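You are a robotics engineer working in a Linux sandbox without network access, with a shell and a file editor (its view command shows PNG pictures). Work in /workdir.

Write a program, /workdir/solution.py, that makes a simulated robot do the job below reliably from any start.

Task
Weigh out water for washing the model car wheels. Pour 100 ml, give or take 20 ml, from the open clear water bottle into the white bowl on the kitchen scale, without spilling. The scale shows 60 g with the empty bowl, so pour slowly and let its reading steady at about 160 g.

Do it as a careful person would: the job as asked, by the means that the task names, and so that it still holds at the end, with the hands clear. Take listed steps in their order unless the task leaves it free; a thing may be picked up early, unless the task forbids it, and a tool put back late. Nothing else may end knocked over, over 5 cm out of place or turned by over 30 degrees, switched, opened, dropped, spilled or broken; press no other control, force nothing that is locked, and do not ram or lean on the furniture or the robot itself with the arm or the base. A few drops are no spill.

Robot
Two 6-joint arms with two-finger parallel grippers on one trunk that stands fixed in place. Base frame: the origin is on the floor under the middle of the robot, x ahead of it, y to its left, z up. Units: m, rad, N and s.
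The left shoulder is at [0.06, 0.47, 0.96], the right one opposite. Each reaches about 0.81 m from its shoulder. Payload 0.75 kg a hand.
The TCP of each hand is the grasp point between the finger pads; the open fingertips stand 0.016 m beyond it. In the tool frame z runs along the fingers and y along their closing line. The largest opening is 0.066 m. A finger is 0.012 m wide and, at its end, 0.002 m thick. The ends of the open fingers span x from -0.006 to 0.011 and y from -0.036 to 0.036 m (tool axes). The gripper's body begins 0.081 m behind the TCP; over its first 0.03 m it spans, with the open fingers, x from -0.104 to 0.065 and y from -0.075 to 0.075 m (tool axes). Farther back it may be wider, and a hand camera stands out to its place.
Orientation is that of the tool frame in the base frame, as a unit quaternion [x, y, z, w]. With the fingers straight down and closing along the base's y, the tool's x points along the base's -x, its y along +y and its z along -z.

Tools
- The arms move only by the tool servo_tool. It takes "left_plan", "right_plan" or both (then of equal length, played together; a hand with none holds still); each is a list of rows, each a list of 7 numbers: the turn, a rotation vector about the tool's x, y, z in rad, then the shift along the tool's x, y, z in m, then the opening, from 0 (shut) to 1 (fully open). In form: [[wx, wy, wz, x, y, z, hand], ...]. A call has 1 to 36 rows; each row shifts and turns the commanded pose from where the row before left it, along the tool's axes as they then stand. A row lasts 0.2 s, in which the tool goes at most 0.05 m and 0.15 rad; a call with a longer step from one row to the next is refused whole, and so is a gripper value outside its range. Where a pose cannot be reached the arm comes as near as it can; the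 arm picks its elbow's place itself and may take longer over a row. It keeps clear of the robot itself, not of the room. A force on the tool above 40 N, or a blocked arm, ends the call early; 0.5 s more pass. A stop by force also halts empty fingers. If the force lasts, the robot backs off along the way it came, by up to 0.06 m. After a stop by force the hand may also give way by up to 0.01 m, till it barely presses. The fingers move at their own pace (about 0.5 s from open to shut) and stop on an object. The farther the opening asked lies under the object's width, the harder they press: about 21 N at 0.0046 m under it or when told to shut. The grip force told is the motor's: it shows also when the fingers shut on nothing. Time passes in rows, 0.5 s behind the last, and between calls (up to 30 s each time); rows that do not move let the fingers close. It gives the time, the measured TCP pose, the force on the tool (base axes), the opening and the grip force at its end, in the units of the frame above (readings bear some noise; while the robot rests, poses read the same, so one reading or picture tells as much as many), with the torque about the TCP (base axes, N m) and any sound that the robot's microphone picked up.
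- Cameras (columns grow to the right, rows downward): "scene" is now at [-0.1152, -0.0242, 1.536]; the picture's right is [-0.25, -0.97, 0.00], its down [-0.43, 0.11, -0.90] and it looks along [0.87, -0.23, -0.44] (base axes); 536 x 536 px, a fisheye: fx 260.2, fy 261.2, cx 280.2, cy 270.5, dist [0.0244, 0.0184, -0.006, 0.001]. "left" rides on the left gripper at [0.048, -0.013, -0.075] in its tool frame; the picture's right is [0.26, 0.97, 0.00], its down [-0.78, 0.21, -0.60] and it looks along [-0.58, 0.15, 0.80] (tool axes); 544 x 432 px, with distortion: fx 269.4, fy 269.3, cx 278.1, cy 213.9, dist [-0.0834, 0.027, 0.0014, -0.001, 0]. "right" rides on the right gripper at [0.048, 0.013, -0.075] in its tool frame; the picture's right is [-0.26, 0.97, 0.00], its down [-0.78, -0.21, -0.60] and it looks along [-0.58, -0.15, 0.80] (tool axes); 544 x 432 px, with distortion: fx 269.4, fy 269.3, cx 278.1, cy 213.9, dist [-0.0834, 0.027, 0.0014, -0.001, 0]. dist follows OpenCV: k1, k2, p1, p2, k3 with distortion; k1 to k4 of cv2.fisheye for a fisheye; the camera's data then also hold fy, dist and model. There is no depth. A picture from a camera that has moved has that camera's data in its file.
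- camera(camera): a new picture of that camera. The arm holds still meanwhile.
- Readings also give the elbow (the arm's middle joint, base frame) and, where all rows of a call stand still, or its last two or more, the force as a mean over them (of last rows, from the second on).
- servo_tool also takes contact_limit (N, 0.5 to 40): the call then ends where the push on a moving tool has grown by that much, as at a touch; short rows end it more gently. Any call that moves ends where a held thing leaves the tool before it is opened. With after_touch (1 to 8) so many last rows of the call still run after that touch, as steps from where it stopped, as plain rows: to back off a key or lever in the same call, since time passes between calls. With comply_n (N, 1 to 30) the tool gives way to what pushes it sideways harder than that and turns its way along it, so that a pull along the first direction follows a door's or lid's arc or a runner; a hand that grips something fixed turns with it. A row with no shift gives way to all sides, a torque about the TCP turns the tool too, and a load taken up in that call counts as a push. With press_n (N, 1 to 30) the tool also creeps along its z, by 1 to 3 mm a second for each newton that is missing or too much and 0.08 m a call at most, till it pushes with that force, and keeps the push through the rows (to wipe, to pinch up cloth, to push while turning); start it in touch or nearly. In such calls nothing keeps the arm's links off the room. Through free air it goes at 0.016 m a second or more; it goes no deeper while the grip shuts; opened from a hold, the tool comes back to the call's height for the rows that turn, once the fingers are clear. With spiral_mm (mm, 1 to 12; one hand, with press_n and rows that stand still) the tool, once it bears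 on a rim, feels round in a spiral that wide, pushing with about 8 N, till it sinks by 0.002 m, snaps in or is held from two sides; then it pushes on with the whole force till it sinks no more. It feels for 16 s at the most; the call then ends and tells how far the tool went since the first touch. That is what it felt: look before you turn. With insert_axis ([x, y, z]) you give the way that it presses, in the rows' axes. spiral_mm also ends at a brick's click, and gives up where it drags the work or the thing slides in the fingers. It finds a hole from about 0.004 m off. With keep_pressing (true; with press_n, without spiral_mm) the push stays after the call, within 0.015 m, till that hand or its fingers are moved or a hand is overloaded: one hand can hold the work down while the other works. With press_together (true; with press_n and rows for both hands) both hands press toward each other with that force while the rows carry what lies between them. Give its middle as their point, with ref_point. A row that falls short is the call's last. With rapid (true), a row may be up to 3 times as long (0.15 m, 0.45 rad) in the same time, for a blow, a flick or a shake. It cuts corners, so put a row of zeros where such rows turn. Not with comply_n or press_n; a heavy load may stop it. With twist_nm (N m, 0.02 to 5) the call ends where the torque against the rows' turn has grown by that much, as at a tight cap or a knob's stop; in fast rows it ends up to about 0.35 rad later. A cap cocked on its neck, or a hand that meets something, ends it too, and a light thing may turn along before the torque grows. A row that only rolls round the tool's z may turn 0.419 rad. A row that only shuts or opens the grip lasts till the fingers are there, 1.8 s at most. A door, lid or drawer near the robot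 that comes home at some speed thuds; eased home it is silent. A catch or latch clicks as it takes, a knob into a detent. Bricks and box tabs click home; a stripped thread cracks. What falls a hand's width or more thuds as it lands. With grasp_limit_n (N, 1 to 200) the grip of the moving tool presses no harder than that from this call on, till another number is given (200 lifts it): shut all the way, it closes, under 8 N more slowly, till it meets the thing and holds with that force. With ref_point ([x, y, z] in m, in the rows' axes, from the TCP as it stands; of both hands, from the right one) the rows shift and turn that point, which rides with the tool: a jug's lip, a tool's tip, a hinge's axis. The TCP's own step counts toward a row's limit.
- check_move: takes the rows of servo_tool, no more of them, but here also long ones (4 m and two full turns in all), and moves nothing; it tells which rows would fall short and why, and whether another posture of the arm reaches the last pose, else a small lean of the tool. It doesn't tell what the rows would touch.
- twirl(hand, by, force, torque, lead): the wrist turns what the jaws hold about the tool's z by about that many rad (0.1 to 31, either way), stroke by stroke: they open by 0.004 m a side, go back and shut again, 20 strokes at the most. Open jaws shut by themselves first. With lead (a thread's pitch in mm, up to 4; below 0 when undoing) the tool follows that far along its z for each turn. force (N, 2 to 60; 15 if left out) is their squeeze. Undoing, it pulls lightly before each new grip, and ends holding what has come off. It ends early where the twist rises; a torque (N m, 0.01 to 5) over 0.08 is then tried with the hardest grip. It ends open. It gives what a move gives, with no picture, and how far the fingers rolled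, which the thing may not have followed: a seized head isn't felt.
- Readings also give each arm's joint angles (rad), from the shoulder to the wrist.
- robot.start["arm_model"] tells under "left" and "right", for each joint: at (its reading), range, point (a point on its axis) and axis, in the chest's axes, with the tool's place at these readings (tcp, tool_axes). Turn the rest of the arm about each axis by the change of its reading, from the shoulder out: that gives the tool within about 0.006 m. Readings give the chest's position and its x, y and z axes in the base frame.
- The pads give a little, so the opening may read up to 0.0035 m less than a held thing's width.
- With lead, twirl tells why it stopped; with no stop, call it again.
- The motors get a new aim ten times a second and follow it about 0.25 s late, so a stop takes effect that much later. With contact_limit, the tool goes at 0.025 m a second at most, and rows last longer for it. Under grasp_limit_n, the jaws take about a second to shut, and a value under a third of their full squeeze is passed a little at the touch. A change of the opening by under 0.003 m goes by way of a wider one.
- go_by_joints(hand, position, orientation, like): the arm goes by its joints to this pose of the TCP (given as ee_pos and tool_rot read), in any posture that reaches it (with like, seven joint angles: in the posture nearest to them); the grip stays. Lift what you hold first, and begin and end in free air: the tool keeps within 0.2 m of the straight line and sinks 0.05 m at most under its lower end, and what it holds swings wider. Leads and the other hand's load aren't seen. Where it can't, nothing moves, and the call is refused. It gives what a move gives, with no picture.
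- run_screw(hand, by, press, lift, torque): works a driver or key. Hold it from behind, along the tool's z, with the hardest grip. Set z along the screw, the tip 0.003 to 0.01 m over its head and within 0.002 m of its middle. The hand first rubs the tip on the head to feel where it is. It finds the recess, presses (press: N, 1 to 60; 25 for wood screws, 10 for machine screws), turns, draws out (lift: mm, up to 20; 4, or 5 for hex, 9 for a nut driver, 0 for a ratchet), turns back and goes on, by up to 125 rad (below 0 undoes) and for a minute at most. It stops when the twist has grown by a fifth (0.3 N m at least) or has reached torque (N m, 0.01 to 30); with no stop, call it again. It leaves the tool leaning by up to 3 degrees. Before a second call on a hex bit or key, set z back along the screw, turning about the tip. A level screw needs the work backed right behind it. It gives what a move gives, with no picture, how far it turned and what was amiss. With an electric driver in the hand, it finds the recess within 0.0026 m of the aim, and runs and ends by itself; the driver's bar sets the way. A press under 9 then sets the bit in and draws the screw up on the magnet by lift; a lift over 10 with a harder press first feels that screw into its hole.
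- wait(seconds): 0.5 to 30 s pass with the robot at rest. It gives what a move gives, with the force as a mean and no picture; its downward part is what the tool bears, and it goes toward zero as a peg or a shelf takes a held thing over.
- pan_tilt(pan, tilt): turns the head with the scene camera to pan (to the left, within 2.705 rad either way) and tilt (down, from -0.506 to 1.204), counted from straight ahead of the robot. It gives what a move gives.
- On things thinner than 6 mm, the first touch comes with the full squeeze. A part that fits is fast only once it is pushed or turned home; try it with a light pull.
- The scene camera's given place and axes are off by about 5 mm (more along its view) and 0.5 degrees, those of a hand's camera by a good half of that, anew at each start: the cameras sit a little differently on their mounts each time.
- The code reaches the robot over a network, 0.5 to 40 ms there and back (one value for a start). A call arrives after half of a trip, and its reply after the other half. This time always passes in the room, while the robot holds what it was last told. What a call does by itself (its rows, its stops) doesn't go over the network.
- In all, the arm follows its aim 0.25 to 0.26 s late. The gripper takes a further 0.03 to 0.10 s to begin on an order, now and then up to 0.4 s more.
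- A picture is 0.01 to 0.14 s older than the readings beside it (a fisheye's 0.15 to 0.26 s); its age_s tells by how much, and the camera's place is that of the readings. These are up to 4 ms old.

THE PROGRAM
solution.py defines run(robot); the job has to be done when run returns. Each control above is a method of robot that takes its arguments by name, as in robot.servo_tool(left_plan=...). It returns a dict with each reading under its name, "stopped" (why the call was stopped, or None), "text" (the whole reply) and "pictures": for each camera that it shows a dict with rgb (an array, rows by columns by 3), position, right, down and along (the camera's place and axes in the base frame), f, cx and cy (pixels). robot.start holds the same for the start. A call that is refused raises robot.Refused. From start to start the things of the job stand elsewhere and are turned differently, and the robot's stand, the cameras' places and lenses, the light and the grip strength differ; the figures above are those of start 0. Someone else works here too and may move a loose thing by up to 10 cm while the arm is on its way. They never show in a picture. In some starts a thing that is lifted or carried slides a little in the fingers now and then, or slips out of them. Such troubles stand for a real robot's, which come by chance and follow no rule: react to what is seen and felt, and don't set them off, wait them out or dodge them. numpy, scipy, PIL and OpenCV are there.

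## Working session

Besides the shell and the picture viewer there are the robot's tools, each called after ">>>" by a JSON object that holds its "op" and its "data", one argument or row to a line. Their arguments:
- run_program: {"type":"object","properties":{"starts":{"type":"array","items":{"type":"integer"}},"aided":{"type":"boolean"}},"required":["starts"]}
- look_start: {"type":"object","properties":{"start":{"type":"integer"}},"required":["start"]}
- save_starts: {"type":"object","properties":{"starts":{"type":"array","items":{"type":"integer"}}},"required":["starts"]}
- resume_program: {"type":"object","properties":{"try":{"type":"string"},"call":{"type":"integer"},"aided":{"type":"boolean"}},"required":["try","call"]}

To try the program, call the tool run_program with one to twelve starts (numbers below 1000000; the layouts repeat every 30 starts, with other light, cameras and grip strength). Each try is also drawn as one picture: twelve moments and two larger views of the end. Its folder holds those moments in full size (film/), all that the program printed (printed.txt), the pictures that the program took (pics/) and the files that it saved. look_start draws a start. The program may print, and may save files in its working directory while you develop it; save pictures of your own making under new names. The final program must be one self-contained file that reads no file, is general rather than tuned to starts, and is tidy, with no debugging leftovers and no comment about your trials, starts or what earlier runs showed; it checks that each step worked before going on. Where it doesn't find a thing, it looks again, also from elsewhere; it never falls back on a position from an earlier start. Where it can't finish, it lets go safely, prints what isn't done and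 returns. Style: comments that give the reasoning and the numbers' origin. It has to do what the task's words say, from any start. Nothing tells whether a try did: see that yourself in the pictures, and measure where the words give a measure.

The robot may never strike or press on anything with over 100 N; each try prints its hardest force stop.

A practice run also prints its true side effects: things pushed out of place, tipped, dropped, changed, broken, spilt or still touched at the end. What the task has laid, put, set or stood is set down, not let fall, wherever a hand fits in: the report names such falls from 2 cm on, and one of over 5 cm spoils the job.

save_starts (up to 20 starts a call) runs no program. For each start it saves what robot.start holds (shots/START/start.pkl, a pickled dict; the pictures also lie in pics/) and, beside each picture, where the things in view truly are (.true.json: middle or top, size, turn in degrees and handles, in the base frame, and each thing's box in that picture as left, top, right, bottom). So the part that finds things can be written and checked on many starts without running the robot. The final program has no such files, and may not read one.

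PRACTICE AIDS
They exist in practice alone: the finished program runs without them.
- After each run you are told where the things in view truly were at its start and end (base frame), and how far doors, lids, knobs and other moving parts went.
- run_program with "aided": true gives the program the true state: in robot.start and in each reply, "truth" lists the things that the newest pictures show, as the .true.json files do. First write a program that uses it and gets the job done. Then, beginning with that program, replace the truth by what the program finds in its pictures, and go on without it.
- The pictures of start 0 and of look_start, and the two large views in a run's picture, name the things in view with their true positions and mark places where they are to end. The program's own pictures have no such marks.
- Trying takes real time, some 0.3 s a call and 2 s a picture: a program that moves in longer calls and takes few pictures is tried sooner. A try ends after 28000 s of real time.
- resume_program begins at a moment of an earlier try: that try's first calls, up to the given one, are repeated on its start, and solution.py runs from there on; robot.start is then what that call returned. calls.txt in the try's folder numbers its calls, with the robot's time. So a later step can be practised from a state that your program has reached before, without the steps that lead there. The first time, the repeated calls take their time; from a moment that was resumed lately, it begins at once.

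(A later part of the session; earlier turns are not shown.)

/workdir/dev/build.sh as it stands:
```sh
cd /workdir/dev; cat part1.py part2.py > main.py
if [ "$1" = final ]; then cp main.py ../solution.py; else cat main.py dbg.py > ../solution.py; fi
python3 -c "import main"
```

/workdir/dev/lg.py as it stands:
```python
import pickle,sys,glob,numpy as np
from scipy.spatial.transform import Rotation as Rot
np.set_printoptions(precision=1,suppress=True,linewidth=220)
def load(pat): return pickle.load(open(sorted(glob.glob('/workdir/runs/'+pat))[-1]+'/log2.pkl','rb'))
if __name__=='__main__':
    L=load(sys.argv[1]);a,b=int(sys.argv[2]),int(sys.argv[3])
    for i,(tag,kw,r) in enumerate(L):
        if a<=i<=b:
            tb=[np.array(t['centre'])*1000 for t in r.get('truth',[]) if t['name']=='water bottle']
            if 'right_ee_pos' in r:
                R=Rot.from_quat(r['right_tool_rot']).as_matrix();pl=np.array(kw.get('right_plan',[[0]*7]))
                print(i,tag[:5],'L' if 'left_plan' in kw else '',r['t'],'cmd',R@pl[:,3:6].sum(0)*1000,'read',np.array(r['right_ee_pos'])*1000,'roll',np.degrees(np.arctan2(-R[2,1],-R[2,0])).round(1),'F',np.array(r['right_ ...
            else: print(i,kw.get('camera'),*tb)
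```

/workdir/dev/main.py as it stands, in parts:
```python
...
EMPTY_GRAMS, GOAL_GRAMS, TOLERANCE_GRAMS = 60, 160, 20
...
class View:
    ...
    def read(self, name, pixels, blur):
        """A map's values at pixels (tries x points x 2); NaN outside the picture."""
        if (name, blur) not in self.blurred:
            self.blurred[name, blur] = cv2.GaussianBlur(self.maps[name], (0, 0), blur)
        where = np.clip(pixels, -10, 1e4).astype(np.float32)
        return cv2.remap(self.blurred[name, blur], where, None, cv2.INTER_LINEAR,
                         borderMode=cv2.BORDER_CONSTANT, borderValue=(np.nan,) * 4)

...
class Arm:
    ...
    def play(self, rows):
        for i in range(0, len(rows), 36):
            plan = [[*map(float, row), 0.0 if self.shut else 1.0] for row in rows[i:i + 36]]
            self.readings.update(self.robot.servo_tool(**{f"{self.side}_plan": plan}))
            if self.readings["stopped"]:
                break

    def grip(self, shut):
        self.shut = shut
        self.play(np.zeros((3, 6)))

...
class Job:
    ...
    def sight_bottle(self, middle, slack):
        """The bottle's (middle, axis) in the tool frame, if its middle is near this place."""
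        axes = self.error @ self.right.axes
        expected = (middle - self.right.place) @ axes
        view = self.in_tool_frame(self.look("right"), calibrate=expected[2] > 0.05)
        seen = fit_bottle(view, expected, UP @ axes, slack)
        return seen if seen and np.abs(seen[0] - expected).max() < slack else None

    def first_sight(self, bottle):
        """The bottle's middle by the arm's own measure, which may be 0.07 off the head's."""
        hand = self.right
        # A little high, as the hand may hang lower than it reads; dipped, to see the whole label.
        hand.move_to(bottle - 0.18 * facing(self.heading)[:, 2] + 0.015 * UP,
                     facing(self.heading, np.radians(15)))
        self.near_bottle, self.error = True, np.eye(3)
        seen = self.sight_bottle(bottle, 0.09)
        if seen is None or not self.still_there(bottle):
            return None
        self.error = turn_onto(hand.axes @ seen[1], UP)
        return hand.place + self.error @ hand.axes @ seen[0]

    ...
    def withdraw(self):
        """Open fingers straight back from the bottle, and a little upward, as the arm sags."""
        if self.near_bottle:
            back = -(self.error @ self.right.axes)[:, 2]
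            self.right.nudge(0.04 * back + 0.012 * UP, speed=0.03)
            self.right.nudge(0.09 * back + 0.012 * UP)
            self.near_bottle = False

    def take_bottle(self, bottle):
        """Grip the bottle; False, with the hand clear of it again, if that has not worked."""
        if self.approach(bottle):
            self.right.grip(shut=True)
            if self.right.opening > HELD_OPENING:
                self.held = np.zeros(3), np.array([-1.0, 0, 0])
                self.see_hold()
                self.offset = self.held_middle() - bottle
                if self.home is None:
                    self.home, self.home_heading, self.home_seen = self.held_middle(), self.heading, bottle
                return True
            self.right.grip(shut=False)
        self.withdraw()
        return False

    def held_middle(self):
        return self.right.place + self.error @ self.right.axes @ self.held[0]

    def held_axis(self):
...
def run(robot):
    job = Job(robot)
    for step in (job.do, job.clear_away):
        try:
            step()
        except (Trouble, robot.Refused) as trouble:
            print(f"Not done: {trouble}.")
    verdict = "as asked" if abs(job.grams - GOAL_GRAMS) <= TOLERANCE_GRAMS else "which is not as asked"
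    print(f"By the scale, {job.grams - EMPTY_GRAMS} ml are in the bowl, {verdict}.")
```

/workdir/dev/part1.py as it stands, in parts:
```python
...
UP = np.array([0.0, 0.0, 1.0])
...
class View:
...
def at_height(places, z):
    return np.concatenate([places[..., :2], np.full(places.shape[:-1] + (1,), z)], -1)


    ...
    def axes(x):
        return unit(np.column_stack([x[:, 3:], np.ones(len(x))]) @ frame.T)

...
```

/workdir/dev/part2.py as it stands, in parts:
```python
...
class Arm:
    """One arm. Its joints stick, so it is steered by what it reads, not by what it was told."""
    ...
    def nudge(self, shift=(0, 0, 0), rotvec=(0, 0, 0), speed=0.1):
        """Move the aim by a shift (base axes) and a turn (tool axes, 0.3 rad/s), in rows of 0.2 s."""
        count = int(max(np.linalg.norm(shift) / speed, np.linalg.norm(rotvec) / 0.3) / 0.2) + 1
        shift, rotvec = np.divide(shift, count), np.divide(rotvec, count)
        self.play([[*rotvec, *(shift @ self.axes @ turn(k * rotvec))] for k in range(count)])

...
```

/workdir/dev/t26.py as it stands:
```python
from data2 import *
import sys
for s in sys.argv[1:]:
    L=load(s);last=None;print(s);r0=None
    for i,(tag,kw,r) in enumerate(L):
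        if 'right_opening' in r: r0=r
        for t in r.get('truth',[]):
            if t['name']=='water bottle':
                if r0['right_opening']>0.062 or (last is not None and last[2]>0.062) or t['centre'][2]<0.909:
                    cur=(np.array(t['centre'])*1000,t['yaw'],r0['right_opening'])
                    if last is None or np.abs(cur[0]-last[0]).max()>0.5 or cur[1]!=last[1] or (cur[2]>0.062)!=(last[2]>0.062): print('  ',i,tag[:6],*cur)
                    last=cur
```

```bash
cd /workdir/runs; for s in 357 350; do echo == $s; cat 016_start$s/debug.txt | cut -c1-260; done; cd ../dev; python3 t33.py 016; python3 t26.py '016*357'
```

```text
== 357
  6 t=  6.9 find_things ('scene', 0.0) [ 567.6 -192.7  900. ] true [ 554. -188.  906.] 112.0 bowl [565.5  12.9 879. ]
FAKE [ 530.8 -152.2  900. ]
  9 t= 11.7 sight_bottle [-26.1  21.8 180.7] [  5.6 -15. ] [ 554. -188.  906.] 112.0
 10 t= 11.7 still_there False
 10 t= 11.7 approach False camera y [-1.  -0.9]
 12 t= 17.1 take_bottle False heading 34.0 err [0. 0. 0.] offset [0. 0. 0.] held None true [ 554. -188.  906.] 112.0
 16 t= 20.1 find_things ('scene', 0.0) [ 565.5 -192.3  900. ] true [ 554. -188.  906.] 112.0 bowl [563.4  12.7 879. ]
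 19 t= 24.6 sight_bottle [-18.1  72.3 163.4] [  5.3 -13.6] [ 554. -188.  906.] 112.0
 22 t= 27.8 sight_bottle [ -8.   -1.2 124.7] [-0.5 -3.3] [ 554. -188.  906.] 112.0
 25 t= 30.5 sight_bottle [  0.3 -10.9  62.4] [0.8 0.7] [ 554. -188.  906.] 112.0
 27 t= 32.3 sight_bottle [-2.2 -1.7 54. ] [0.4 0.3] [ 554. -188.  906.] 112.0
 29 t= 34.3 sight_bottle [ 1.9  1.  41. ] [0.6 0.4] [ 554. -188.  906.] 112.0
 31 t= 36.2 sight_bottle [ 1.9  0.5 25.9] [0.7 0.5] [ 554. -188.  906.] 112.0
 33 t= 37.9 sight_bottle [ 0.3  0.2 10.9] [0.7 0.6] [ 554. -188.  906.] 112.0
 35 t= 39.6 sight_bottle [ 2.6 -0.2  0.3] [0.9 0.7] [ 554. -188.  906.] 112.0
 35 t= 39.6 approach True camera y [-1.  -0.9 -0.9 -0.9 -0.9 -0.9]
 37 t= 41.5 take_bottle True heading 29.0 err [ 4.7  3.2 -7.9] offset [-34.4  44.4  -2.8] held [ 1.6 -0.4 -0.6] true [ 554. -188.  907.] 113.0
 44 t= 47.2 watch_scale [563.8  12.6 879. ] [-17.9   4.4 -11.5] [ 1.6 -1.9  0. ] [-77.3 -71.7] [-6.2 -1.7 -1. ]
 47 t= 49.3 weigh 60
 53 t= 53.5 carry [ 1.7 -0.4 -0.8] [ 1.  -0.7] open 0.0584 mid [ 566.4 -192.8  933.1] true [ 555. -188.  940.] F [ 11.6   8.3 -13.5]
 65 t= 62.5 carry [ 2.4 -0.5 -3.8] [ 0.7 -2.3] open 0.0574 mid [ 623.  -109.1  935.4] true [ 612. -104.  940.] F [-14.  -12.1   2.1]
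 69 t= 69.3 carry [ 3.3 -0.4 -7.1] [-0.1 -4.2] open 0.0571 mid [ 628.1 -105.9  935.1] true [615. -96. 936.] F [-15.  -11.7   3.1]
 70 t= 69.3 mouth_miss 67.0 [-1.2  1.2] true miss [ 4.7  6.2 -1.6]
 71 t= 69.3 mouth_miss 67.0 [-2.3  1.7] true miss [ 4.7  6.2 -1.6]
161 t=111.0 pour_a_while -0.2:60 -0.2:60 67.4:60 70.3:60 73.4:60 76.1:60 77.0:60 77.9:60 78.5:60 79.0:60 79.9:60 80.5:60 81.5:60 81.9:60 82.5:60 83.5:60 84.1:60 84.7:60 85.2:60 86.5:60 86.8:60 87.8:60 88.3:61 89.1:66 89.6:75 89.6:83 89.6:89 89.6:93 89.6:97 89.
164 t=112.9 weigh 156
168 t=115.4 carry [ 3.3 -0.4 -7.1] [-0.  -4.2] open 0.0566 mid [ 622.1 -111.5  937.8] true [ 609. -102.  939.] F [ 13.7  13.3 -10.7]
180 t=128.3 carry [ 6.1 -0.6 -9. ] [ 0.2 -3.3] open 0.056 mid [ 564.9 -192.1  935.9] true [ 553. -186.  942.] F [ 11.4   9.8 -10.5]
184 t=131.7 carry [ 6.1 -0.6 -9. ] [ 0.3 -3.3] open 0.056 mid [ 563.2 -193.3  900.4] true [ 552. -188.  907.] F [-10.   -6.2   8.9]
188 t=137.6 let_go [ 541. -190.  906.] 137.0
192 t=143.4 find_things ('scene', 0.0) [ 550.7 -193.1  900. ] true [ 541. -190.  906.] 137.0 bowl [564.2  13.1 879. ]
== 350
  6 t=  7.0 find_things ('scene', 0.0) [ 628.7 -136.6  900. ] true [ 611. -136.  906.] 82.0 bowl [565.2  14.8 879. ]
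FAKE [541.3 -93.6 900. ]
  9 t= 11.8 sight_bottle [-17.7 -86.  207.6] [ -3.6 -12.7] [ 611. -136.  906.] 82.0
 10 t= 11.8 still_there False
 10 t= 11.8 approach False camera y [0.6 0.6]
 12 t= 17.2 take_bottle False heading 38.0 err [0. 0. 0.] offset [0. 0. 0.] held None true [ 611. -136.  906.] 82.0
 15 t= 19.4 find_things ('scene', 0.0) [ 629.6 -136.5  900. ] true [ 611. -136.  906.] 82.0 bowl [565.4  15.  879. ]
 18 t= 23.9 sight_bottle [-14.2   5.6 165.7] [ -3.3 -13.3] [ 611. -136.  906.] 82.0
 21 t= 27.0 sight_bottle [ -3.4   2.4 114.6] [-0.7 -0.2] [ 611. -136.  906.] 82.0
 24 t= 29.2 sight_bottle [ 2.1  0.2 59.3] [0.2 0.7] [ 611. -136.  906.] 82.0
 26 t= 31.4 sight_bottle [ 1.7 -1.3 37.5] [0.3 0.6] [ 611. -136.  906.] 82.0
 28 t= 33.0 sight_bottle [ 0.2 -1.8 26.1] [0.2 0.3] [ 611. -136.  906.] 82.0
 30 t= 34.3 sight_bottle [-0.  -1.8 24.7] [0.1 0.3] [ 611. -136.  906.] 82.0
 32 t= 35.5 sight_bottle [-0.1  0.8 24. ] [-0.1  0.4] [ 611. -136.  906.] 82.0
 34 t= 37.1 sight_bottle [ 0.3  0.7 13. ] [0.1 0.3] [ 611. -136.  906.] 82.0
 36 t= 38.8 sight_bottle [-0.2  0.2 -0.5] [0.  0.3] [ 611. -136.  906.] 82.0
 36 t= 38.8 approach True camera y [0.6 0.6 0.6 0.6 0.6]
 38 t= 40.7 take_bottle True heading 30.0 err [-1.9 -4.   0.2] offset [-11.5  -0.2  -7.8] held [-1.  -0.7  0.4] true [ 612. -136.  907.] 82.0
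 45 t= 45.9 watch_scale [565.2  14.4 879. ] [-21.1  -3.3  -2.2] [-0.8 -0.3  0. ] [-72.3 -71. ] [-3.4 -0.4  1.8]
 48 t= 48.0 weigh 60
    52 hold  [-0.9 -0.8  0.3] -> [29.6 -0.3  7.6] [ 0.5 -1.4] open 0.0586 tilt -0.0 true [ 617. -133.  907.]
 52 t= 51.4 carry Slipped()
 56 t= 57.1 let_go [ 617. -133.  906.] 75.0
 62 t= 64.5 find_things ('scene', 0.0) [ 634.9 -134.   900. ] true [ 617. -133.  906.] 75.0 bowl [565.6  14.6 879. ]
 65 t= 67.9 sight_bottle [-16.6   4.1 168.4] [ -3.2 -14.1] [ 617. -133.  906.] 75.0
 68 t= 71.1 sight_bottle [ -4.5   1.8 111.7] [-0.7 -0.2] [ 617. -133.  906.] 75.0
 71 t= 73.4 sight_bottle [ 1.7 -0.2 60.4] [-0.2  1.2] [ 617. -133.  906.] 75.0
 73 t= 75.5 sight_bottle [ 0.7 -1.3 35.5] [0.  1.2] [ 617. -133.  906.] 75.0
 75 t= 77.3 sight_bottle [-0.3 -1.5 25.3] [-0.1  1.2] [ 617. -133.  906.] 75.0
 77 t= 78.5 sight_bottle [-1.1 -0.2 24.4] [0.2 1.2] [ 617. -133.  906.] 75.0
 79 t= 80.2 sight_bottle [ 0.2 -0.3 12.6] [0.2 1.3] [ 617. -133.  906.] 75.0
 81 t= 81.8 sight_bottle [0.2 0.  0.4] [0.2 1.4] [ 617. -133.  906.] 75.0
 81 t= 81.8 approach True camera y [0.6 0.6 0.6 0.6 0.6 0.6 0.6 0.6]
 83 t= 83.4 take_bottle True heading 30.0 err [-2.1 -3.6  0.3] offset [-11.4   0.1  -7.5] held [-0.7 -0.2  1.3] true [ 617. -133.  906.] 75.0
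 90 t= 88.7 watch_scale [565.3  14.3 879. ] [-21.   -2.9  -1.7] [-0.7 -0.3  0. ] [-73.  -70.6] [-4.8 -0.9 -1.2]
 93 t= 90.8 weigh 60
 99 t= 94.9 carry [-0.5 -0.1  1.2] [ 0.6 -0.2] open 0.0583 mid [ 636.5 -135.9  934.1] true [ 619. -135.  941.] F [ 17.8  10.1 -12.7]
105 t= 99.1 carry [-0.4 -0.1  1.1] [ 0.5 -0.1] open 0.0583 mid [ 613.8 -112.2  936. ] true [ 597. -114.  942.] F [ -1.7  -3.1 -10.4]
108 t=104.3 mouth_miss 68.0 [4.1 3.4] true miss [ 1.  -1.1 -0.3]
109 t=104.3 mouth_miss 68.0 [4.3 3.4] true miss [ 1.  -1.1  0.7]
197 t=143.1 pour_a_while -0.1:60 -0.1:60 -0.3:60 -0.3:60 67.6:60 70.4:60 73.6:60 76.5:60 77.3:60 77.9:60 78.6:60 79.6:60 80.1:60 80.8:60 81.2:60 81.9:60 82.6:60 83.4:60 84.0:60 84.9:60 85.6:66 85.6:75 85.6:80 85.6:84 85.6:88 85.6:91 86.3:93 86.9:98 87.1:105 86
200 t=145.0 weigh 158
204 t=147.4 carry [-0.5 -0.   1.2] [ 0.6 -0.3] open 0.0585 mid [ 615.1 -110.5  934.1] true [ 596. -108.  937.] F [0.2 0.5 5.2]
    206 hold  [-0.5 -0.   1.2] -> [ 5.3 -0.2  0.7] [ 0.2 -1. ] open 0.0582 tilt 1.0 true [ 598. -115.  933.]
214 t=157.8 carry [ 5.3 -0.2  0.6] [ 0.1 -1. ] open 0.0582 mid [ 615.  -112.5  938. ] true [ 598. -114.  945.] F [ 14.2  11.7 -12. ]
218 t=160.7 carry [ 5.2 -0.1  0.7] [ 0.2 -1.1] open 0.0582 mid [ 629.4 -137.   935.4] true [ 612. -136.  943.] F [ 14.7  10.  -13.2]
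222 t=164.2 carry [ 5.2 -0.1  0.7] [ 0.2 -1.1] open 0.0582 mid [ 628.  -137.8  899.6] true [ 610. -137.  907.] F [-15.2  -7.6   9.1]
226 t=170.0 let_go [ 609. -137.  906.] 79.0
232 t=177.7 find_things ('scene', 0.0) [ 627.  -136.9  900. ] true [ 609. -137.  906.] 79.0 bowl [570.5  12.7 879. ]
016_start349 176 last cmd [41.3 -0.5  0.5] did [38.7 -0.8  2.1] | open did [-0.5 -0.   0.5] | back cmd [-12.9   2.6 -39.7] did [  4.7   0.4 -38.6] rot [0.2 1.3 0. ] | bottle [1.1 1.6 1.1] 0.0 [-0.1 -0.5 -2.8] 9.0
016_start350 54 last cmd [-35.1   2.4  -1.9] did [-30.4   1.2  -2.6] | open did [-0.2 -0.2 -0.2] | back cmd [-10.2   0.7 -40.6] did [-10.7  -1.  -38.7] rot [ 0.1 -0.1 -0.1] | bottle [0. 0. 0.] 0.0 [0. 0. 0.] 0.0
016_start350 224 last cmd [44.2 -2.7  1.7] did [42.5 -2.5  0.1] | open did [ 0.3 -1.8  1.2] | back cmd [-10.5   0.5 -40.5] did [  9.2  -1.6 -38.2] rot [ 0.2  1.8 -0. ] | bottle [1.  0.8 0.5] 0.0 [ 0.1  0.1 -2.2] 3.0
016_start354 167 last cmd [45.5 -3.3  2.9] did [43.4 -3.9  3.8] | open did [-0.1 -0.6  0.3] | back cmd [-10.9  -1.7 -40.5] did [  8.7  -2.6 -39.7] rot [ 0.2  1.7 -0. ] | bottle [ 1.  -0.1  0. ] 0.0 [0. 0. 0.] 0.0
016_start355 162 last cmd [43.3  0.7  1.2] did [41.2  0.1 -0.2] | open did [2.1 0.1 0.3] | back cmd [-10.    1.7 -40.8] did [  7.7   1.6 -37.6] rot [-0.1  1.6  0.2] | bottle [ 1.   1.4 -0.2] 0.0 [0. 0. 0.] 0.0
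016_start356 172 last cmd [43.9  1.4 -0.8] did [42.2  0.7 -0.9] | open did [-0.2 -0.   0.4] | back cmd [-13.1   0.6 -40. ] did [  6.5   2.2 -38.6] rot [-0.2  1.3 -0.1] | bottle [ 1.   0.6 -0.8] 0.0 [0. 0. 0.] 0.0
016_start357 186 last cmd [38.8  5.1  2. ] did [36.4  5.4  0.1] | open did [ 0.2 -0.   0.4] | back cmd [-12.5   4.1 -40.3] did [  1.9   5.  -37.2] rot [-0.2  1.3  0.1] | bottle [0.8 2.3 0.4] 0.0 [  0.3   2.8 -10.4] 24.0
016_start358 167 last cmd [44.5  0.6  1.9] did [42.9 -0.5  2. ] | open did [-0.  -0.1  0.5] | back cmd [-11.   -2.  -40.6] did [  7.9  -1.5 -38.6] rot [-0.1  1.8 -0.1] | bottle [ 1.  -0.5  0.9] 0.0 [0. 0. 0.] 0.0
016*357
   0 start [ 554. -188.  906.] 112.0 0.066
   36 servo_ [ 554. -188.  907.] 113.0 0.0585
   39 servo_ [ 555. -188.  907.] 113.0 0.0584
   183 servo_ [ 551. -188.  907.] 113.0 0.056
   184 camera [ 552. -188.  907.] 113.0 0.056
   186 servo_ [ 551. -186.  906.] 113.0 0.0662
   187 servo_ [ 542. -190.  907.] 136.0 0.0662
   188 servo_ [ 541. -190.  906.] 137.0 0.0662
```

```bash
cd /workdir/runs; tail -14 016_start357/calls.txt | cut -c1-200; echo; tail -12 014_start315/calls.txt | cut -c1-200; echo; tail -12 013_start246/calls.txt | cut -c1-200; cd ../dev; python3 lg.py '016*357' 17 37;  python3 lg.py '016*357' 180 190
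```

```text
179 128.3 s servo_tool
180 128.3 s camera
181 129.8 s servo_tool
182 129.8 s camera
183 131.7 s servo_tool
184 131.7 s camera
185 132.2 s camera
186 133.9 s servo_tool
187 136.0 s servo_tool
188 137.6 s servo_tool
189 139.7 s servo_tool
190 140.7 s pan_tilt
191 143.4 s servo_tool
192 143.5 s camera

156 109.0 s camera
157 110.3 s servo_tool
158 110.3 s camera
159 110.8 s camera
160 113.6 s servo_tool
161 115.7 s servo_tool
162 117.3 s servo_tool
163 119.6 s servo_tool
164 120.5 s servo_tool
165 121.5 s pan_tilt
166 123.8 s servo_tool
167 123.9 s camera

215 152.6 s servo_tool
216 152.6 s camera
217 153.1 s camera
218 155.8 s servo_tool
219 157.7 s servo_tool
220 159.2 s servo_tool
221 161.1 s servo_tool
222 161.8 s servo_tool
223 162.6 s servo_tool
224 163.6 s pan_tilt
225 166.3 s servo_tool
226 166.3 s camera
17 servo  23.8 cmd [ -50.    41.6 -103.7] read [ 413.6 -278.3  918.7] roll 0.4 F [-3.2 -2.9  3.9] 0.066 0.0 [ 554. -188.  906.] 
18 servo  24.6 cmd [-5.9 -0.7 -3.7] read [ 409.  -277.1  915.3] roll 0.1 F [3.  3.1 2.9] 0.066 0.1 [ 554. -188.  906.] 
19 right [ 554. -188.  906.]
20 scene [ 554. -188.  906.]
21 servo  27.8 cmd [ 11.   90.9 -12. ] read [ 416.6 -189.7  895.7] roll 5.5 F [-3.8 -6.3  8.2] 0.066 0.1 [ 554. -188.  906.] 
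22 right [ 554. -188.  906.]
23 scene [ 554. -188.  906.]
24 servo  30.5 cmd [57.  31.   3.3] read [ 470.  -158.3  898. ] roll 4.9 F [-8.2 -6.2  7.3] 0.066 0.1 [ 554. -188.  906.] 
25 right [ 554. -188.  906.]
26 servo  32.3 cmd [ 11.1 -15.9   0.3] read [ 482.3 -172.4  894.2] roll 5.4 F [ 5.9  4.6 -3.6] 0.066 0.1 [ 554. -188.  906.] 
27 right [ 554. -188.  906.]
28 servo  34.3 cmd [14.9  6.1  0. ] read [ 495.6 -168.6  898.3] roll 5.5 F [-9.8 -5.2  6. ] 0.066 0.0 [ 554. -188.  906.] 
29 right [ 554. -188.  906.]
30 servo  36.2 cmd [13.6  8.5 -0. ] read [ 508.1 -160.9  898.4] roll 5.4 F [-10.1  -5.4   6.4] 0.066 0.0 [ 554. -188.  906.] 
31 right [ 554. -188.  906.]
32 servo  37.9 cmd [11.9  7.1 -0. ] read [ 521.  -153.7  896.6] roll 5.5 F [-10.8  -5.9   5.9] 0.066 0.1 [ 554. -188.  906.] 
33 right [ 554. -188.  906.]
34 servo  39.6 cmd [ 9.5  5.4 -0. ] read [ 530.  -148.   899.2] roll 5.4 F [-10.4  -6.4   6.2] 0.066 0.0 [ 554. -188.  906.] 
35 right [ 554. -188.  906.]
36 servo  41.5 cmd [0. 0. 0.] read [ 531.4 -147.2  898.8] roll 5.5 F [-8.9 -4.2  6.5] 0.0585 31.8 [ 554. -188.  907.] 
37 right [ 554. -188.  907.]
180 right [ 553. -186.  942.]
181 servo  129.8 cmd [  0.9   0.2 -18.9] read [ 539.3 -144.4  939.9] roll 5.4 F [-0.2 -1.8  5.3] 0.056 31.3 [ 554. -188.  943.] 
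182 right [ 554. -188.  943.]
183 servo  131.7 cmd [ -0.9   1.2 -39.1] read [ 536.7 -143.9  903.2] roll 5.4 F [-10.   -6.2   8.9] 0.056 32.1 [ 551. -188.  907.] 
184 right [ 552. -188.  907.]
185 right [ 552. -188.  907.]
186 servo  133.9 cmd [0. 0. 0.] read [ 537.  -143.7  903. ] roll 5.4 F [-9.7 -6.5  5.5] 0.0662 0.1 [ 551. -186.  906.] 
187 servo  136.0 cmd [-34.6 -19.2  15.1] read [ 504.2 -162.1  902.6] roll 5.3 F [ 11.2   5.8 -10. ] 0.0662 0.1 [ 542. -190.  907.] 
188 servo  137.6 cmd [-78.8 -43.6  16. ] read [ 425.4 -206.8  922.4] roll 5.2 F [ 9.   4.8 -9.7] 0.0662 0.0 [ 541. -190.  906.] 
189 servo  139.7 cmd [  -7.5 -129.8   88.7] read [ 440.  -327.  1022.3] roll -0.1 F [10.6  5.9 -8.6] 0.0662 0.1 [ 541. -190.  906.] 
190 pan_t  140.7 cmd [0. 0. 0.] read [ 440.  -328.3 1021.7] roll -0.2 F [ 8.1  4.4 -9.2] 0.0662 0.0 [ 541. -190.  906.] 
```

```bash
cd /workdir/dev; cat > tail_up.py <<'E'

def run(robot):
    np.set_printoptions(precision=1, suppress=True)
    r = dict(robot.start)
    hand = Arm(robot, "right", r)
    def show(tag):
        q = robot.camera(camera="right")
        print(tag, hand.place * 1000, [(np.array(t['centre']) * 1000, t['yaw']) for t in q['truth'] if t['name'] == 'water bottle'], np.array(r['right_contact_force']))
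    show('start')
    back = -at_height(hand.axes[:, 2], 0)
    hand.nudge(0.045 * UP, speed=0.04); show('up')
    hand.nudge(0.045 * UP, speed=0.04); show('up')
    hand.nudge(0.04 * back, speed=0.03); show('back')
    hand.nudge(0.09 * back); show('back')
E
cat part1.py part2.py tail_up.py > ../solution.py
```

```text
(no output)
```

>>> {"op": "resume_program", "data": {
  "try": "016_start357",
  "call": 186,
  "aided": true
}}

```text
start 357: the program ran to its end; ended at 141 s after 9 calls; force stops 0; side effects: none; picture: runs/017_start357/film.png
truly, at the start (base frame, m): water bottle middle [0.554, -0.188, 0.906], turned 112.0 degrees; wash bowl middle [0.549, 0.011, 0.849], turned -135.0 degrees; kitchen scale tare button middle [0.514, -0.101, 0.819], slid to -0.0 (shut 0.0, open 0.002); kitchen scale middle [0.536, -0.001, 0.809], turned -45.0 degrees
truly, at the end (base frame, m): water bottle middle [0.55, -0.186, 0.906], turned 113.0 degrees; wash bowl middle [0.549, 0.011, 0.849], turned -135.0 degrees; kitchen scale middle [0.536, -0.001, 0.809], turned -45.0 degrees; soldering iron cord middle [0.699, -0.246, 0.808]; soldering station heat dial middle [0.755, -0.15, 0.887], turned to 0.0 degrees (shut 0.0, open 270.0); soldering station middle [0.791, -0.157, 0.84], turned -45.0 degrees; soldering iron middle [0.832, -0.193, 0.834], turned -45.0 degrees; lid middle [0.813, -0.389, 0.806], turned -135.0 degrees; soldering station plug middle [0.811, 0.09, 0.94], turned -45.0 degrees
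truly, parts that move: kitchen scale tare button slides from 0 (shut) to 2 (open) mm: -0 at the start, -0 to -0 on the way, -0 at the end; soldering station heat dial turns from 0 (shut) to 270 (open) degrees: 0 at the start, 0 to 0 on the way, 0 at the end
start [ 537.1 -143.3  902.6] [(array([ 550., -186.,  906.]), 113.0)] [-8.9 -6.3  4.7]
up [ 538.6 -142.7  932.3] [(array([ 550., -186.,  906.]), 113.0)] [ 10.8   6.9 -10.1]
up [ 535.7 -143.5  974.4] [(array([ 550., -186.,  906.]), 113.0)] [ 3.6  2.7 -8.9]
back [ 505.8 -164.6  977.4] [(array([ 550., -186.,  906.]), 113.0)] [11.2  7.6 -6.5]
back [ 435.1 -217.   979.1] [(array([ 550., -186.,  906.]), 113.0)] [ 9.5  8.9 -7. ]
```

>>> {"op": "resume_program", "data": {
  "try": "014_start315",
  "call": 160,
  "aided": true
}}

```text
start 315: the program ran to its end; ended at 120 s after 9 calls; force stops 0; side effects: none; picture: runs/018_start315/film.png
truly, at the start (base frame, m): water bottle middle [0.612, -0.166, 0.906], turned 55.0 degrees; wash bowl middle [0.584, 0.047, 0.849], turned -135.0 degrees; kitchen scale middle [0.571, 0.034, 0.809], turned -45.0 degrees
truly, at the end (base frame, m): water bottle middle [0.614, -0.167, 0.906], turned 54.0 degrees; wash bowl middle [0.584, 0.047, 0.849], turned -135.0 degrees; kitchen scale middle [0.571, 0.034, 0.809], turned -45.0 degrees; soldering station middle [0.826, -0.122, 0.84], turned -45.0 degrees; soldering iron middle [0.868, -0.158, 0.834], turned -45.0 degrees; lid middle [0.849, -0.354, 0.806], turned -135.0 degrees
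truly, parts that move: soldering station heat dial turns from 0 (shut) to 270 (open) degrees: 0 at the start, 0 to 0 on the way, 0 at the end
start [ 620.4 -172.3  894.7] [(array([ 614., -167.,  906.]), 54.0)] [-0.1  0.5 -0.8]
up [ 621.5 -170.1  917.4] [(array([ 614., -167.,  906.]), 54.0)] [ 14.2   7.1 -12. ]
up [ 620.6 -170.9  962.8] [(array([ 614., -167.,  906.]), 54.0)] [15.8  7.5 -9.3]
back [ 586.5 -188.5  963.8] [(array([ 614., -167.,  906.]), 54.0)] [14.1  7.5 -8.2]
back [ 508.4 -231.5  967.6] [(array([ 614., -167.,  906.]), 54.0)] [12.6  7.3 -7.4]
```

>>> {"op": "resume_program", "data": {
  "try": "013_start246",
  "call": 218,
  "aided": true
}}

```text
start 246: the program ran to its end; ended at 162 s after 9 calls; force stops 0; side effects: none; picture: runs/019_start246/film.png
truly, at the start (base frame, m): water bottle middle [0.584, -0.184, 0.906], turned 167.0 degrees; wash bowl middle [0.549, 0.011, 0.849], turned -135.0 degrees; kitchen scale middle [0.536, -0.001, 0.809], turned -45.0 degrees; kitchen scale tare button middle [0.514, -0.101, 0.819], slid to -0.0 (shut 0.0, open 0.002)
truly, at the end (base frame, m): water bottle middle [0.592, -0.177, 0.906], turned 147.0 degrees; wash bowl middle [0.549, 0.011, 0.849], turned -135.0 degrees; kitchen scale middle [0.536, -0.001, 0.809], turned -45.0 degrees; soldering station heat dial middle [0.755, -0.15, 0.887], turned to 0.0 degrees (shut 0.0, open 270.0); soldering station middle [0.791, -0.157, 0.84], turned -45.0 degrees; lid middle [0.813, -0.389, 0.806], turned -135.0 degrees; soldering station plug middle [0.811, 0.09, 0.94], turned -45.0 degrees
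truly, parts that move: kitchen scale tare button slides from 0 (shut) to 2 (open) mm: -0 at the start, -0 to -0 on the way, -0 at the end; soldering station heat dial turns from 0 (shut) to 270 (open) degrees: 0 at the start, 0 to 0 on the way, 0 at the end
start [ 583.7 -190.3  900.9] [(array([ 593., -177.,  907.]), 147.0)] [-0.7  0.7  1. ]
up [ 584.5 -189.3  930. ] [(array([ 593., -177.,  907.]), 147.0)] [ 12.4   6.2 -10. ]
up [ 584.7 -190.   974.4] [(array([ 592., -177.,  906.]), 147.0)] [10.2  6.3 -8.5]
back [ 551.7 -209.3  975.9] [(array([ 592., -177.,  906.]), 147.0)] [13.8  6.2 -7. ]
back [ 472.2 -247.4  979.7] [(array([ 592., -177.,  906.]), 147.0)] [10.6  5.  -7. ]
```

```bash
cd /workdir/dev; python3 t26.py '013*246' '016*350' '013*240' '012*252' '012*251' '012*241'; python3 lg.py '013*246' 38 50; python3 lg.py '016*350' 46 56
```

```text
013*246
   0 start [ 584. -184.  906.] 167.0 0.0658
   30 servo_ [ 584. -183.  907.] 167.0 0.0586
   33 servo_ [ 584. -182.  907.] 167.0 0.0586
   42 servo_ [ 585. -182.  907.] 167.0 0.0586
   47 servo_ [ 584. -184.  907.] 165.0 0.0661
   48 servo_ [ 582. -187.  906.] 155.0 0.0661
   78 servo_ [ 582. -187.  906.] 155.0 0.0588
   82 servo_ [ 583. -187.  906.] 155.0 0.0588
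   90 servo_ [ 583. -187.  907.] 155.0 0.0588
   215 servo_ [ 583. -183.  907.] 154.0 0.0586
   218 servo_ [ 582. -182.  906.] 154.0 0.0661
   219 servo_ [ 577. -185.  906.] 169.0 0.0661
016*350
   0 start [ 611. -136.  906.] 82.0 0.066
   37 servo_ [ 612. -136.  907.] 82.0 0.0586
   49 servo_ [ 613. -135.  907.] 82.0 0.0586
   51 servo_ [ 617. -133.  907.] 76.0 0.0586
   53 camera [ 617. -133.  906.] 75.0 0.0586
   54 servo_ [ 617. -133.  906.] 75.0 0.0659
   82 servo_ [ 617. -133.  906.] 75.0 0.0583
   94 servo_ [ 618. -133.  907.] 75.0 0.0583
   221 servo_ [ 610. -137.  907.] 76.0 0.0582
   223 camera [ 611. -137.  907.] 76.0 0.0582
   224 servo_ [ 611. -136.  906.] 76.0 0.0662
   225 servo_ [ 609. -137.  906.] 79.0 0.0662
013*240
   0 start [ 638. -106.  906.] 52.0 0.0664
   26 servo_ [ 638. -106.  907.] 52.0 0.0587
   28 camera [ 639. -106.  907.] 52.0 0.0587
   38 servo_ [ 640. -106.  907.] 51.0 0.0587
   40 servo_ [ 640. -105.  907.] 47.0 0.0585
   43 servo_ [ 639. -106.  906.] 47.0 0.0659
   73 servo_ [ 639. -105.  907.] 47.0 0.0583
   81 camera [ 639. -105.  907.] 48.0 0.0583
   83 wait [ 640. -105.  907.] 48.0 0.0583
   85 servo_ [ 640. -105.  907.] 47.0 0.0583
   87 servo_ [ 643. -103.  907.] 47.0 0.0583
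   90 servo_ [ 642. -102.  906.] 47.0 0.0659
   116 servo_ [ 642. -101.  907.] 47.0 0.0585
   120 servo_ [ 643. -101.  907.] 47.0 0.0585
   128 servo_ [ 642. -101.  906.] 47.0 0.0585
   130 servo_ [ 643. -101.  907.] 47.0 0.0587
   133 servo_ [ 643. -101.  906.] 47.0 0.0658
   161 servo_ [ 643. -101.  907.] 47.0 0.0584
   164 servo_ [ 643. -101.  906.] 47.0 0.0584
   173 servo_ [ 644. -100.  907.] 47.0 0.0584
   290 servo_ [ 638. -108.  907.] 47.0 0.0584
   292 camera [ 638. -108.  907.] 46.0 0.0584
   293 servo_ [ 638. -108.  906.] 47.0 0.066
012*252
   0 start [ 614. -130.  906.] 118.0 0.0662
   27 servo_ [ 614. -130.  907.] 118.0 0.0588
   28 camera [ 614. -130.  906.] 118.0 0.0588
   29 camera [ 614. -130.  907.] 118.0 0.0588
   31 servo_ [ 614. -129.  907.] 118.0 0.0588
   40 servo_ [ 615. -129.  907.] 118.0 0.0588
   42 servo_ [ 614. -128.  907.] 120.0 0.0588
   45 servo_ [ 616. -126.  906.] 120.0 0.066
   72 servo_ [ 616. -126.  907.] 120.0 0.0588
   75 servo_ [ 616. -125.  907.] 120.0 0.0588
   76 servo_ [ 617. -125.  907.] 120.0 0.0588
   87 servo_ [ 616. -125.  907.] 122.0 0.0587
   90 servo_ [ 617. -125.  906.] 122.0 0.0658
   117 servo_ [ 617. -125.  907.] 122.0 0.0581
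   120 servo_ [ 618. -124.  907.] 122.0 0.0581
   245 servo_ [ 615. -132.  907.] 118.0 0.0572
   248 servo_ [ 615. -132.  906.] 118.0 0.0659
012*251
   0 start [666. -69. 906.] 113.0 0.0661
   25 servo_ [666. -69. 907.] 114.0 0.0591
   31 servo_ [667. -69. 907.] 114.0 0.0591
   40 servo_ [667. -70. 907.] 110.0 0.0589
   43 servo_ [666. -69. 906.] 110.0 0.0659
   68 servo_ [666. -69. 907.] 110.0 0.059
   71 servo_ [667. -69. 907.] 110.0 0.059
   200 camera [666. -69. 907.] 110.0 0.0589
   201 servo_ [666. -69. 906.] 110.0 0.0659
012*241
   0 start [646. -97. 906.] 133.0 0.066
   29 servo_ [645. -96. 907.] 133.0 0.0588
   31 camera [646. -96. 907.] 133.0 0.0588
   41 servo_ [646. -96. 906.] 133.0 0.0588
   43 servo_ [645. -97. 907.] 134.0 0.0587
   46 servo_ [645. -97. 906.] 134.0 0.066
   74 servo_ [645. -97. 907.] 134.0 0.0587
   86 servo_ [646. -96. 907.] 134.0 0.0587
   211 servo_ [645. -97. 907.] 137.0 0.0585
   214 servo_ [645. -98. 906.] 136.0 0.066
38 left [ 584. -182.  907.]
39 left [ 584. -182.  907.]
40 wait  36.3 cmd [0. 0. 0.] read [ 583.5 -189.1  899.9] roll 0.1 F [-5.4 -3.1  5.3] 0.0586 32.6 [ 584. -182.  907.] 
41 left [ 584. -182.  907.]
42 servo  37.3 cmd [ 0.3  0.1 17.5] read [ 584.1 -188.9  900. ] roll -0.0 F [ 11.8   5.1 -11.4] 0.0586 32.9 [ 585. -182.  907.] 
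43 right [ 585. -182.  907.]
44 servo  39.7 cmd [-0.5  0.2 34.9] read [ 582.5 -188.7  927.5] roll 0.5 F [ 10.6   4.5 -13.7] 0.0586 32.3 [ 585. -181.  912.] 
45 right [ 585. -181.  912.]
46 right [ 585. -181.  912.]
47 servo  42.2 cmd [0. 0. 0.] read [ 582.5 -188.9  932.4] roll 0.4 F [ 8.5  3.4 -9.1] 0.0661 0.1 [ 584. -184.  907.] 
48 servo  44.1 cmd [-35.3 -18.9  11.8] read [ 548.7 -207.7  948.9] roll 0.5 F [13.   5.7 -8.8] 0.0661 0.0 [ 582. -187.  906.] 
49 servo  45.6 cmd [-79.2 -42.9  11.6] read [ 469.8 -251.2  963.1] roll 0.7 F [10.8  5.  -9.5] 0.0661 0.1 [ 582. -187.  906.] 
50 servo  47.5 cmd [-34.9 -77.2  56.2] read [ 438.7 -329.8 1023.6] roll -0.4 F [11.6  2.6 -8.3] 0.0661 0.1 [ 582. -187.  906.] 
46 left [ 612. -136.  907.]
47 wait  48.0 cmd [0. 0. 0.] read [ 617.9 -136.   891.1] roll -3.8 F [-6.6 -3.3  4.3] 0.0586 31.7 [ 612. -136.  907.] 
48 left [ 612. -136.  907.]
49 servo  49.0 cmd [ 0.3  0.2 17.5] read [ 618.2 -135.9  891.1] roll -3.8 F [13.6  8.5 -9.8] 0.0586 31.7 [ 613. -135.  907.] 
50 right [ 613. -135.  907.]
51 servo  51.4 cmd [-0.1 -0.1 35.2] read [ 617.8 -137.3  921.6] roll -4.0 F [11.1  6.6 -3.9] 0.0586 32.8 [ 617. -133.  907.] 
52 right [ 617. -133.  907.]
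53 right [ 617. -133.  906.]
54 servo  53.7 cmd [0. 0. 0.] read [ 617.7 -137.6  921.8] roll -4.1 F [10.4  6.5 -9.6] 0.0659 0.0 [ 617. -133.  906.] 
55 servo  55.6 cmd [-34.7 -19.9  12.2] read [ 585.6 -158.2  934.3] roll -4.0 F [15.9  8.3 -9. ] 0.0659 0.0 [ 617. -133.  906.] 
56 servo  57.1 cmd [-77.9 -45.2  11.9] read [ 507.5 -203.   951.4] roll -4.0 F [12.7  5.8 -9.5] 0.0659 0.0 [ 617. -133.  906.] 
```

```bash
cd /workdir/dev; python3 - <<'E'
s=open('part2.py').read()
s=s.replace('''        self.right.grip(shut=False)
        self.held = None
        self.withdraw()
''','''        self.right.grip(shut=False)
        self.held = None
        # A finger that brushes back along the body spins the bottle. So rise to where it
        # is narrow first: 0.065, and 0.025 more for the joints' play.
        self.right.nudge(0.09 * UP, speed=0.04)
        self.withdraw()
''')
s=s.replace('which may be 0.07 off the head\'s.','which may be 0.08 off the head\'s.')
s=s.replace('seen = self.sight_bottle(bottle, 0.09)','seen = self.sight_bottle(bottle, 0.11)')
s=s.replace('''    verdict = "as asked" if abs(job.grams - GOAL_GRAMS) <= TOLERANCE_GRAMS else "which is not as asked"
    print(f"By the scale, {job.grams - EMPTY_GRAMS} ml are in the bowl, {verdict}.")
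''','''    weighed = job.grams - EMPTY_GRAMS
    if abs(job.grams - GOAL_GRAMS) <= TOLERANCE_GRAMS:
        print(f"The scale has steadied at {job.grams} g: {weighed} ml are in the bowl.")
    else:
        print(f"Not done: {weighed} ml have been weighed out instead of {GOAL_GRAMS - EMPTY_GRAMS}.")
''')
open('part2.py','w').write(s)
E
sh build.sh; awk '{ if (length($0)>105 && $0 !~ /^\|/) print FILENAME": "FNR": "length($0) }' part1.py part2.py
python3 - <<'E'
import ast,re
src=open('/workdir/dev/main.py').read();t=ast.parse(src)
names=set()
for n in ast.walk(t):
    if isinstance(n,(ast.FunctionDef,ast.ClassDef)): names.add(n.name)
    if isinstance(n,ast.Name) and isinstance(n.ctx,ast.Store): names.add(n.id)
    if isinstance(n,ast.Attribute) and isinstance(n.ctx,ast.Store): names.add(n.attr)
loads={n.id for n in ast.walk(t) if isinstance(n,ast.Name) and isinstance(n.ctx,ast.Load)}|{n.attr for n in ast.walk(t) if isinstance(n,ast.Attribute) and isinstance(n.ctx,ast.Load)}
print('unused',names-loads)
E
```

```text
part1.py: 322: 106
part1.py: 448: 114
part2.py: 226: 110
part2.py: 228: 111
part2.py: 255: 107
part2.py: 277: 107
part2.py: 501: 106
unused {'_', '__init__'}
```

>>> {"op": "run_program", "data": {
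  "starts": [387,417,396,392,400,410],
  "aided": true
}}

```text
start 387: the program ran to its end; ended at 127 s after 171 calls; force stops 0; side effects: none; picture: runs/020_start387/film.png
truly, at the start (base frame, m): water bottle middle [0.554, -0.188, 0.906], turned 112.0 degrees; wash bowl middle [0.549, 0.011, 0.849], turned -135.0 degrees; kitchen scale middle [0.536, -0.001, 0.809], turned -45.0 degrees; kitchen scale tare button middle [0.514, -0.101, 0.819], slid to -0.0 (shut 0.0, open 0.002)
truly, at the end (base frame, m): water bottle middle [0.555, -0.188, 0.906], turned 112.0 degrees; wash bowl middle [0.549, 0.011, 0.849], turned -135.0 degrees; kitchen scale tare button middle [0.514, -0.101, 0.819], slid to -0.0 (shut 0.0, open 0.002); soldering iron cord middle [0.699, -0.246, 0.808]; kitchen scale middle [0.536, -0.001, 0.809], turned -45.0 degrees; soldering station middle [0.791, -0.157, 0.84], turned -45.0 degrees
truly, parts that move: kitchen scale tare button slides from 0 (shut) to 2 (open) mm: -0 at the start, -0 to -0 on the way, -0 at the end; soldering station heat dial turns from 0 (shut) to 270 (open) degrees: 0 at the start, 0 to 0 on the way, 0 at the end
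The scale has steadied at 157 g: 97 ml are in the bowl.

start 417: the program ran to its end; ended at 126 s after 181 calls; force stops 0; side effects: none; picture: runs/020_start417/film.png
truly, at the start (base frame, m): water bottle middle [0.554, -0.188, 0.906], turned 112.0 degrees; wash bowl middle [0.549, 0.011, 0.849], turned -135.0 degrees; kitchen scale middle [0.536, -0.001, 0.809], turned -45.0 degrees
truly, at the end (base frame, m): water bottle middle [0.553, -0.186, 0.906], turned 109.0 degrees; wash bowl middle [0.549, 0.011, 0.849], turned -135.0 degrees; kitchen scale tare button middle [0.514, -0.101, 0.819], slid to -0.0 (shut 0.0, open 0.002); soldering iron cord middle [0.699, -0.246, 0.808]; kitchen scale middle [0.536, -0.001, 0.809], turned -45.0 degrees; soldering station middle [0.791, -0.157, 0.84], turned -45.0 degrees
truly, parts that move: soldering station heat dial turns from 0 (shut) to 270 (open) degrees: 0 at the start, 0 to 0 on the way, 0 at the end; kitchen scale tare button slides from 0 (shut) to 2 (open) mm: -0 at the start, -0 to -0 on the way, -0 at the end
The scale has steadied at 155 g: 95 ml are in the bowl.

start 396: the program ran to its end; ended at 118 s after 169 calls; force stops 0; side effects: none; picture: runs/020_start396/film.png
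truly, at the start (base frame, m): water bottle middle [0.584, -0.184, 0.906], turned 167.0 degrees; wash bowl middle [0.549, 0.011, 0.849], turned -135.0 degrees; kitchen scale middle [0.536, -0.001, 0.809], turned -45.0 degrees
truly, at the end (base frame, m): water bottle middle [0.585, -0.185, 0.906], turned 166.0 degrees; wash bowl middle [0.549, 0.011, 0.849], turned -135.0 degrees; kitchen scale tare button middle [0.514, -0.101, 0.819], slid to -0.0 (shut 0.0, open 0.002); soldering station heat dial middle [0.755, -0.15, 0.887], turned to 0.0 degrees (shut 0.0, open 270.0); kitchen scale middle [0.536, -0.001, 0.809], turned -45.0 degrees; soldering station middle [0.791, -0.157, 0.84], turned -45.0 degrees; lid middle [0.813, -0.389, 0.806], turned -135.0 degrees
truly, parts that move: soldering station heat dial turns from 0 (shut) to 270 (open) degrees: 0 at the start, 0 to 0 on the way, 0 at the end; kitchen scale tare button slides from 0 (shut) to 2 (open) mm: -0 at the start, -0 to -0 on the way, -0 at the end
The scale has steadied at 160 g: 100 ml are in the bowl.

start 392: the program ran to its end; ended at 146 s after 184 calls; force stops 0; side effects: none; picture: runs/020_start392/film.png
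truly, at the start (base frame, m): water bottle middle [0.64, -0.179, 0.906], turned -41.0 degrees; wash bowl middle [0.584, 0.047, 0.849], turned -135.0 degrees; kitchen scale middle [0.571, 0.034, 0.809], turned -45.0 degrees
truly, at the end (base frame, m): water bottle middle [0.642, -0.18, 0.906], turned -43.0 degrees; wash bowl middle [0.584, 0.047, 0.849], turned -135.0 degrees; kitchen scale tare button middle [0.549, -0.066, 0.819], slid to -0.0 (shut 0.0, open 0.002); kitchen scale middle [0.571, 0.034, 0.809], turned -45.0 degrees; soldering station heat dial middle [0.791, -0.115, 0.887], turned to 0.0 degrees (shut 0.0, open 270.0)
truly, parts that move: soldering station heat dial turns from 0 (shut) to 270 (open) degrees: 0 at the start, 0 to 0 on the way, 0 at the end; top sideboard drawer slides from 0 (shut) to 308 (open) mm: 0 at the start, 0 to 0 on the way, 0 at the end; kitchen scale tare button slides from 0 (shut) to 2 (open) mm: -0 at the start, -0 to -0 on the way, -0 at the end
The scale has steadied at 156 g: 96 ml are in the bowl.

start 400: the program ran to its end; ended at 120 s after 170 calls; force stops 0; side effects: none; picture: runs/020_start400/film.png
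truly, at the start (base frame, m): water bottle middle [0.617, -0.192, 0.906], turned -45.0 degrees; wash bowl middle [0.549, 0.011, 0.849], turned -135.0 degrees; kitchen scale middle [0.536, -0.001, 0.809], turned -45.0 degrees; soldering iron cord middle [0.699, -0.246, 0.808]; soldering station heat dial middle [0.755, -0.15, 0.887], turned to 0.0 degrees (shut 0.0, open 270.0)
truly, at the end (base frame, m): water bottle middle [0.619, -0.193, 0.906], turned -47.0 degrees; wash bowl middle [0.549, 0.011, 0.849], turned -135.0 degrees; kitchen scale tare button middle [0.514, -0.101, 0.819], slid to -0.0 (shut 0.0, open 0.002); soldering station heat dial middle [0.755, -0.15, 0.887], turned to 0.0 degrees (shut 0.0, open 270.0); kitchen scale middle [0.536, -0.001, 0.809], turned -45.0 degrees; soldering station middle [0.791, -0.157, 0.84], turned -45.0 degrees
truly, parts that move: soldering station heat dial turns from 0 (shut) to 270 (open) degrees: 0 at the start, 0 to 0 on the way, 0 at the end; top sideboard drawer slides from 0 (shut) to 308 (open) mm: 0 at the start, 0 to 0 on the way, 0 at the end; kitchen scale tare button slides from 0 (shut) to 2 (open) mm: -0 at the start, -0 to -0 on the way, -0 at the end
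The scale has steadied at 159 g: 99 ml are in the bowl.

start 410: the program ran to its end; ended at 111 s after 152 calls; force stops 0; side effects: none; picture: runs/020_start410/film.png
truly, at the start (base frame, m): water bottle middle [0.611, -0.136, 0.906], turned 82.0 degrees; wash bowl middle [0.549, 0.011, 0.849], turned -135.0 degrees; kitchen scale middle [0.536, -0.001, 0.809], turned -45.0 degrees; kitchen scale tare button middle [0.514, -0.101, 0.819], slid to -0.0 (shut 0.0, open 0.002)
truly, at the end (base frame, m): water bottle middle [0.61, -0.136, 0.906], turned 82.0 degrees; wash bowl middle [0.549, 0.011, 0.849], turned -135.0 degrees; kitchen scale tare button middle [0.514, -0.101, 0.819], slid to -0.0 (shut 0.0, open 0.002); soldering iron cord middle [0.699, -0.246, 0.808]; kitchen scale middle [0.536, -0.001, 0.809], turned -45.0 degrees; soldering station middle [0.791, -0.157, 0.84], turned -45.0 degrees
truly, parts that move: kitchen scale tare button slides from 0 (shut) to 2 (open) mm: -0 at the start, -0 to -0 on the way, -0 at the end; soldering station heat dial turns from 0 (shut) to 270 (open) degrees: 0 at the start, 0 to 0 on the way, 0 at the end
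The scale has steadied at 157 g: 97 ml are in the bowl.
```

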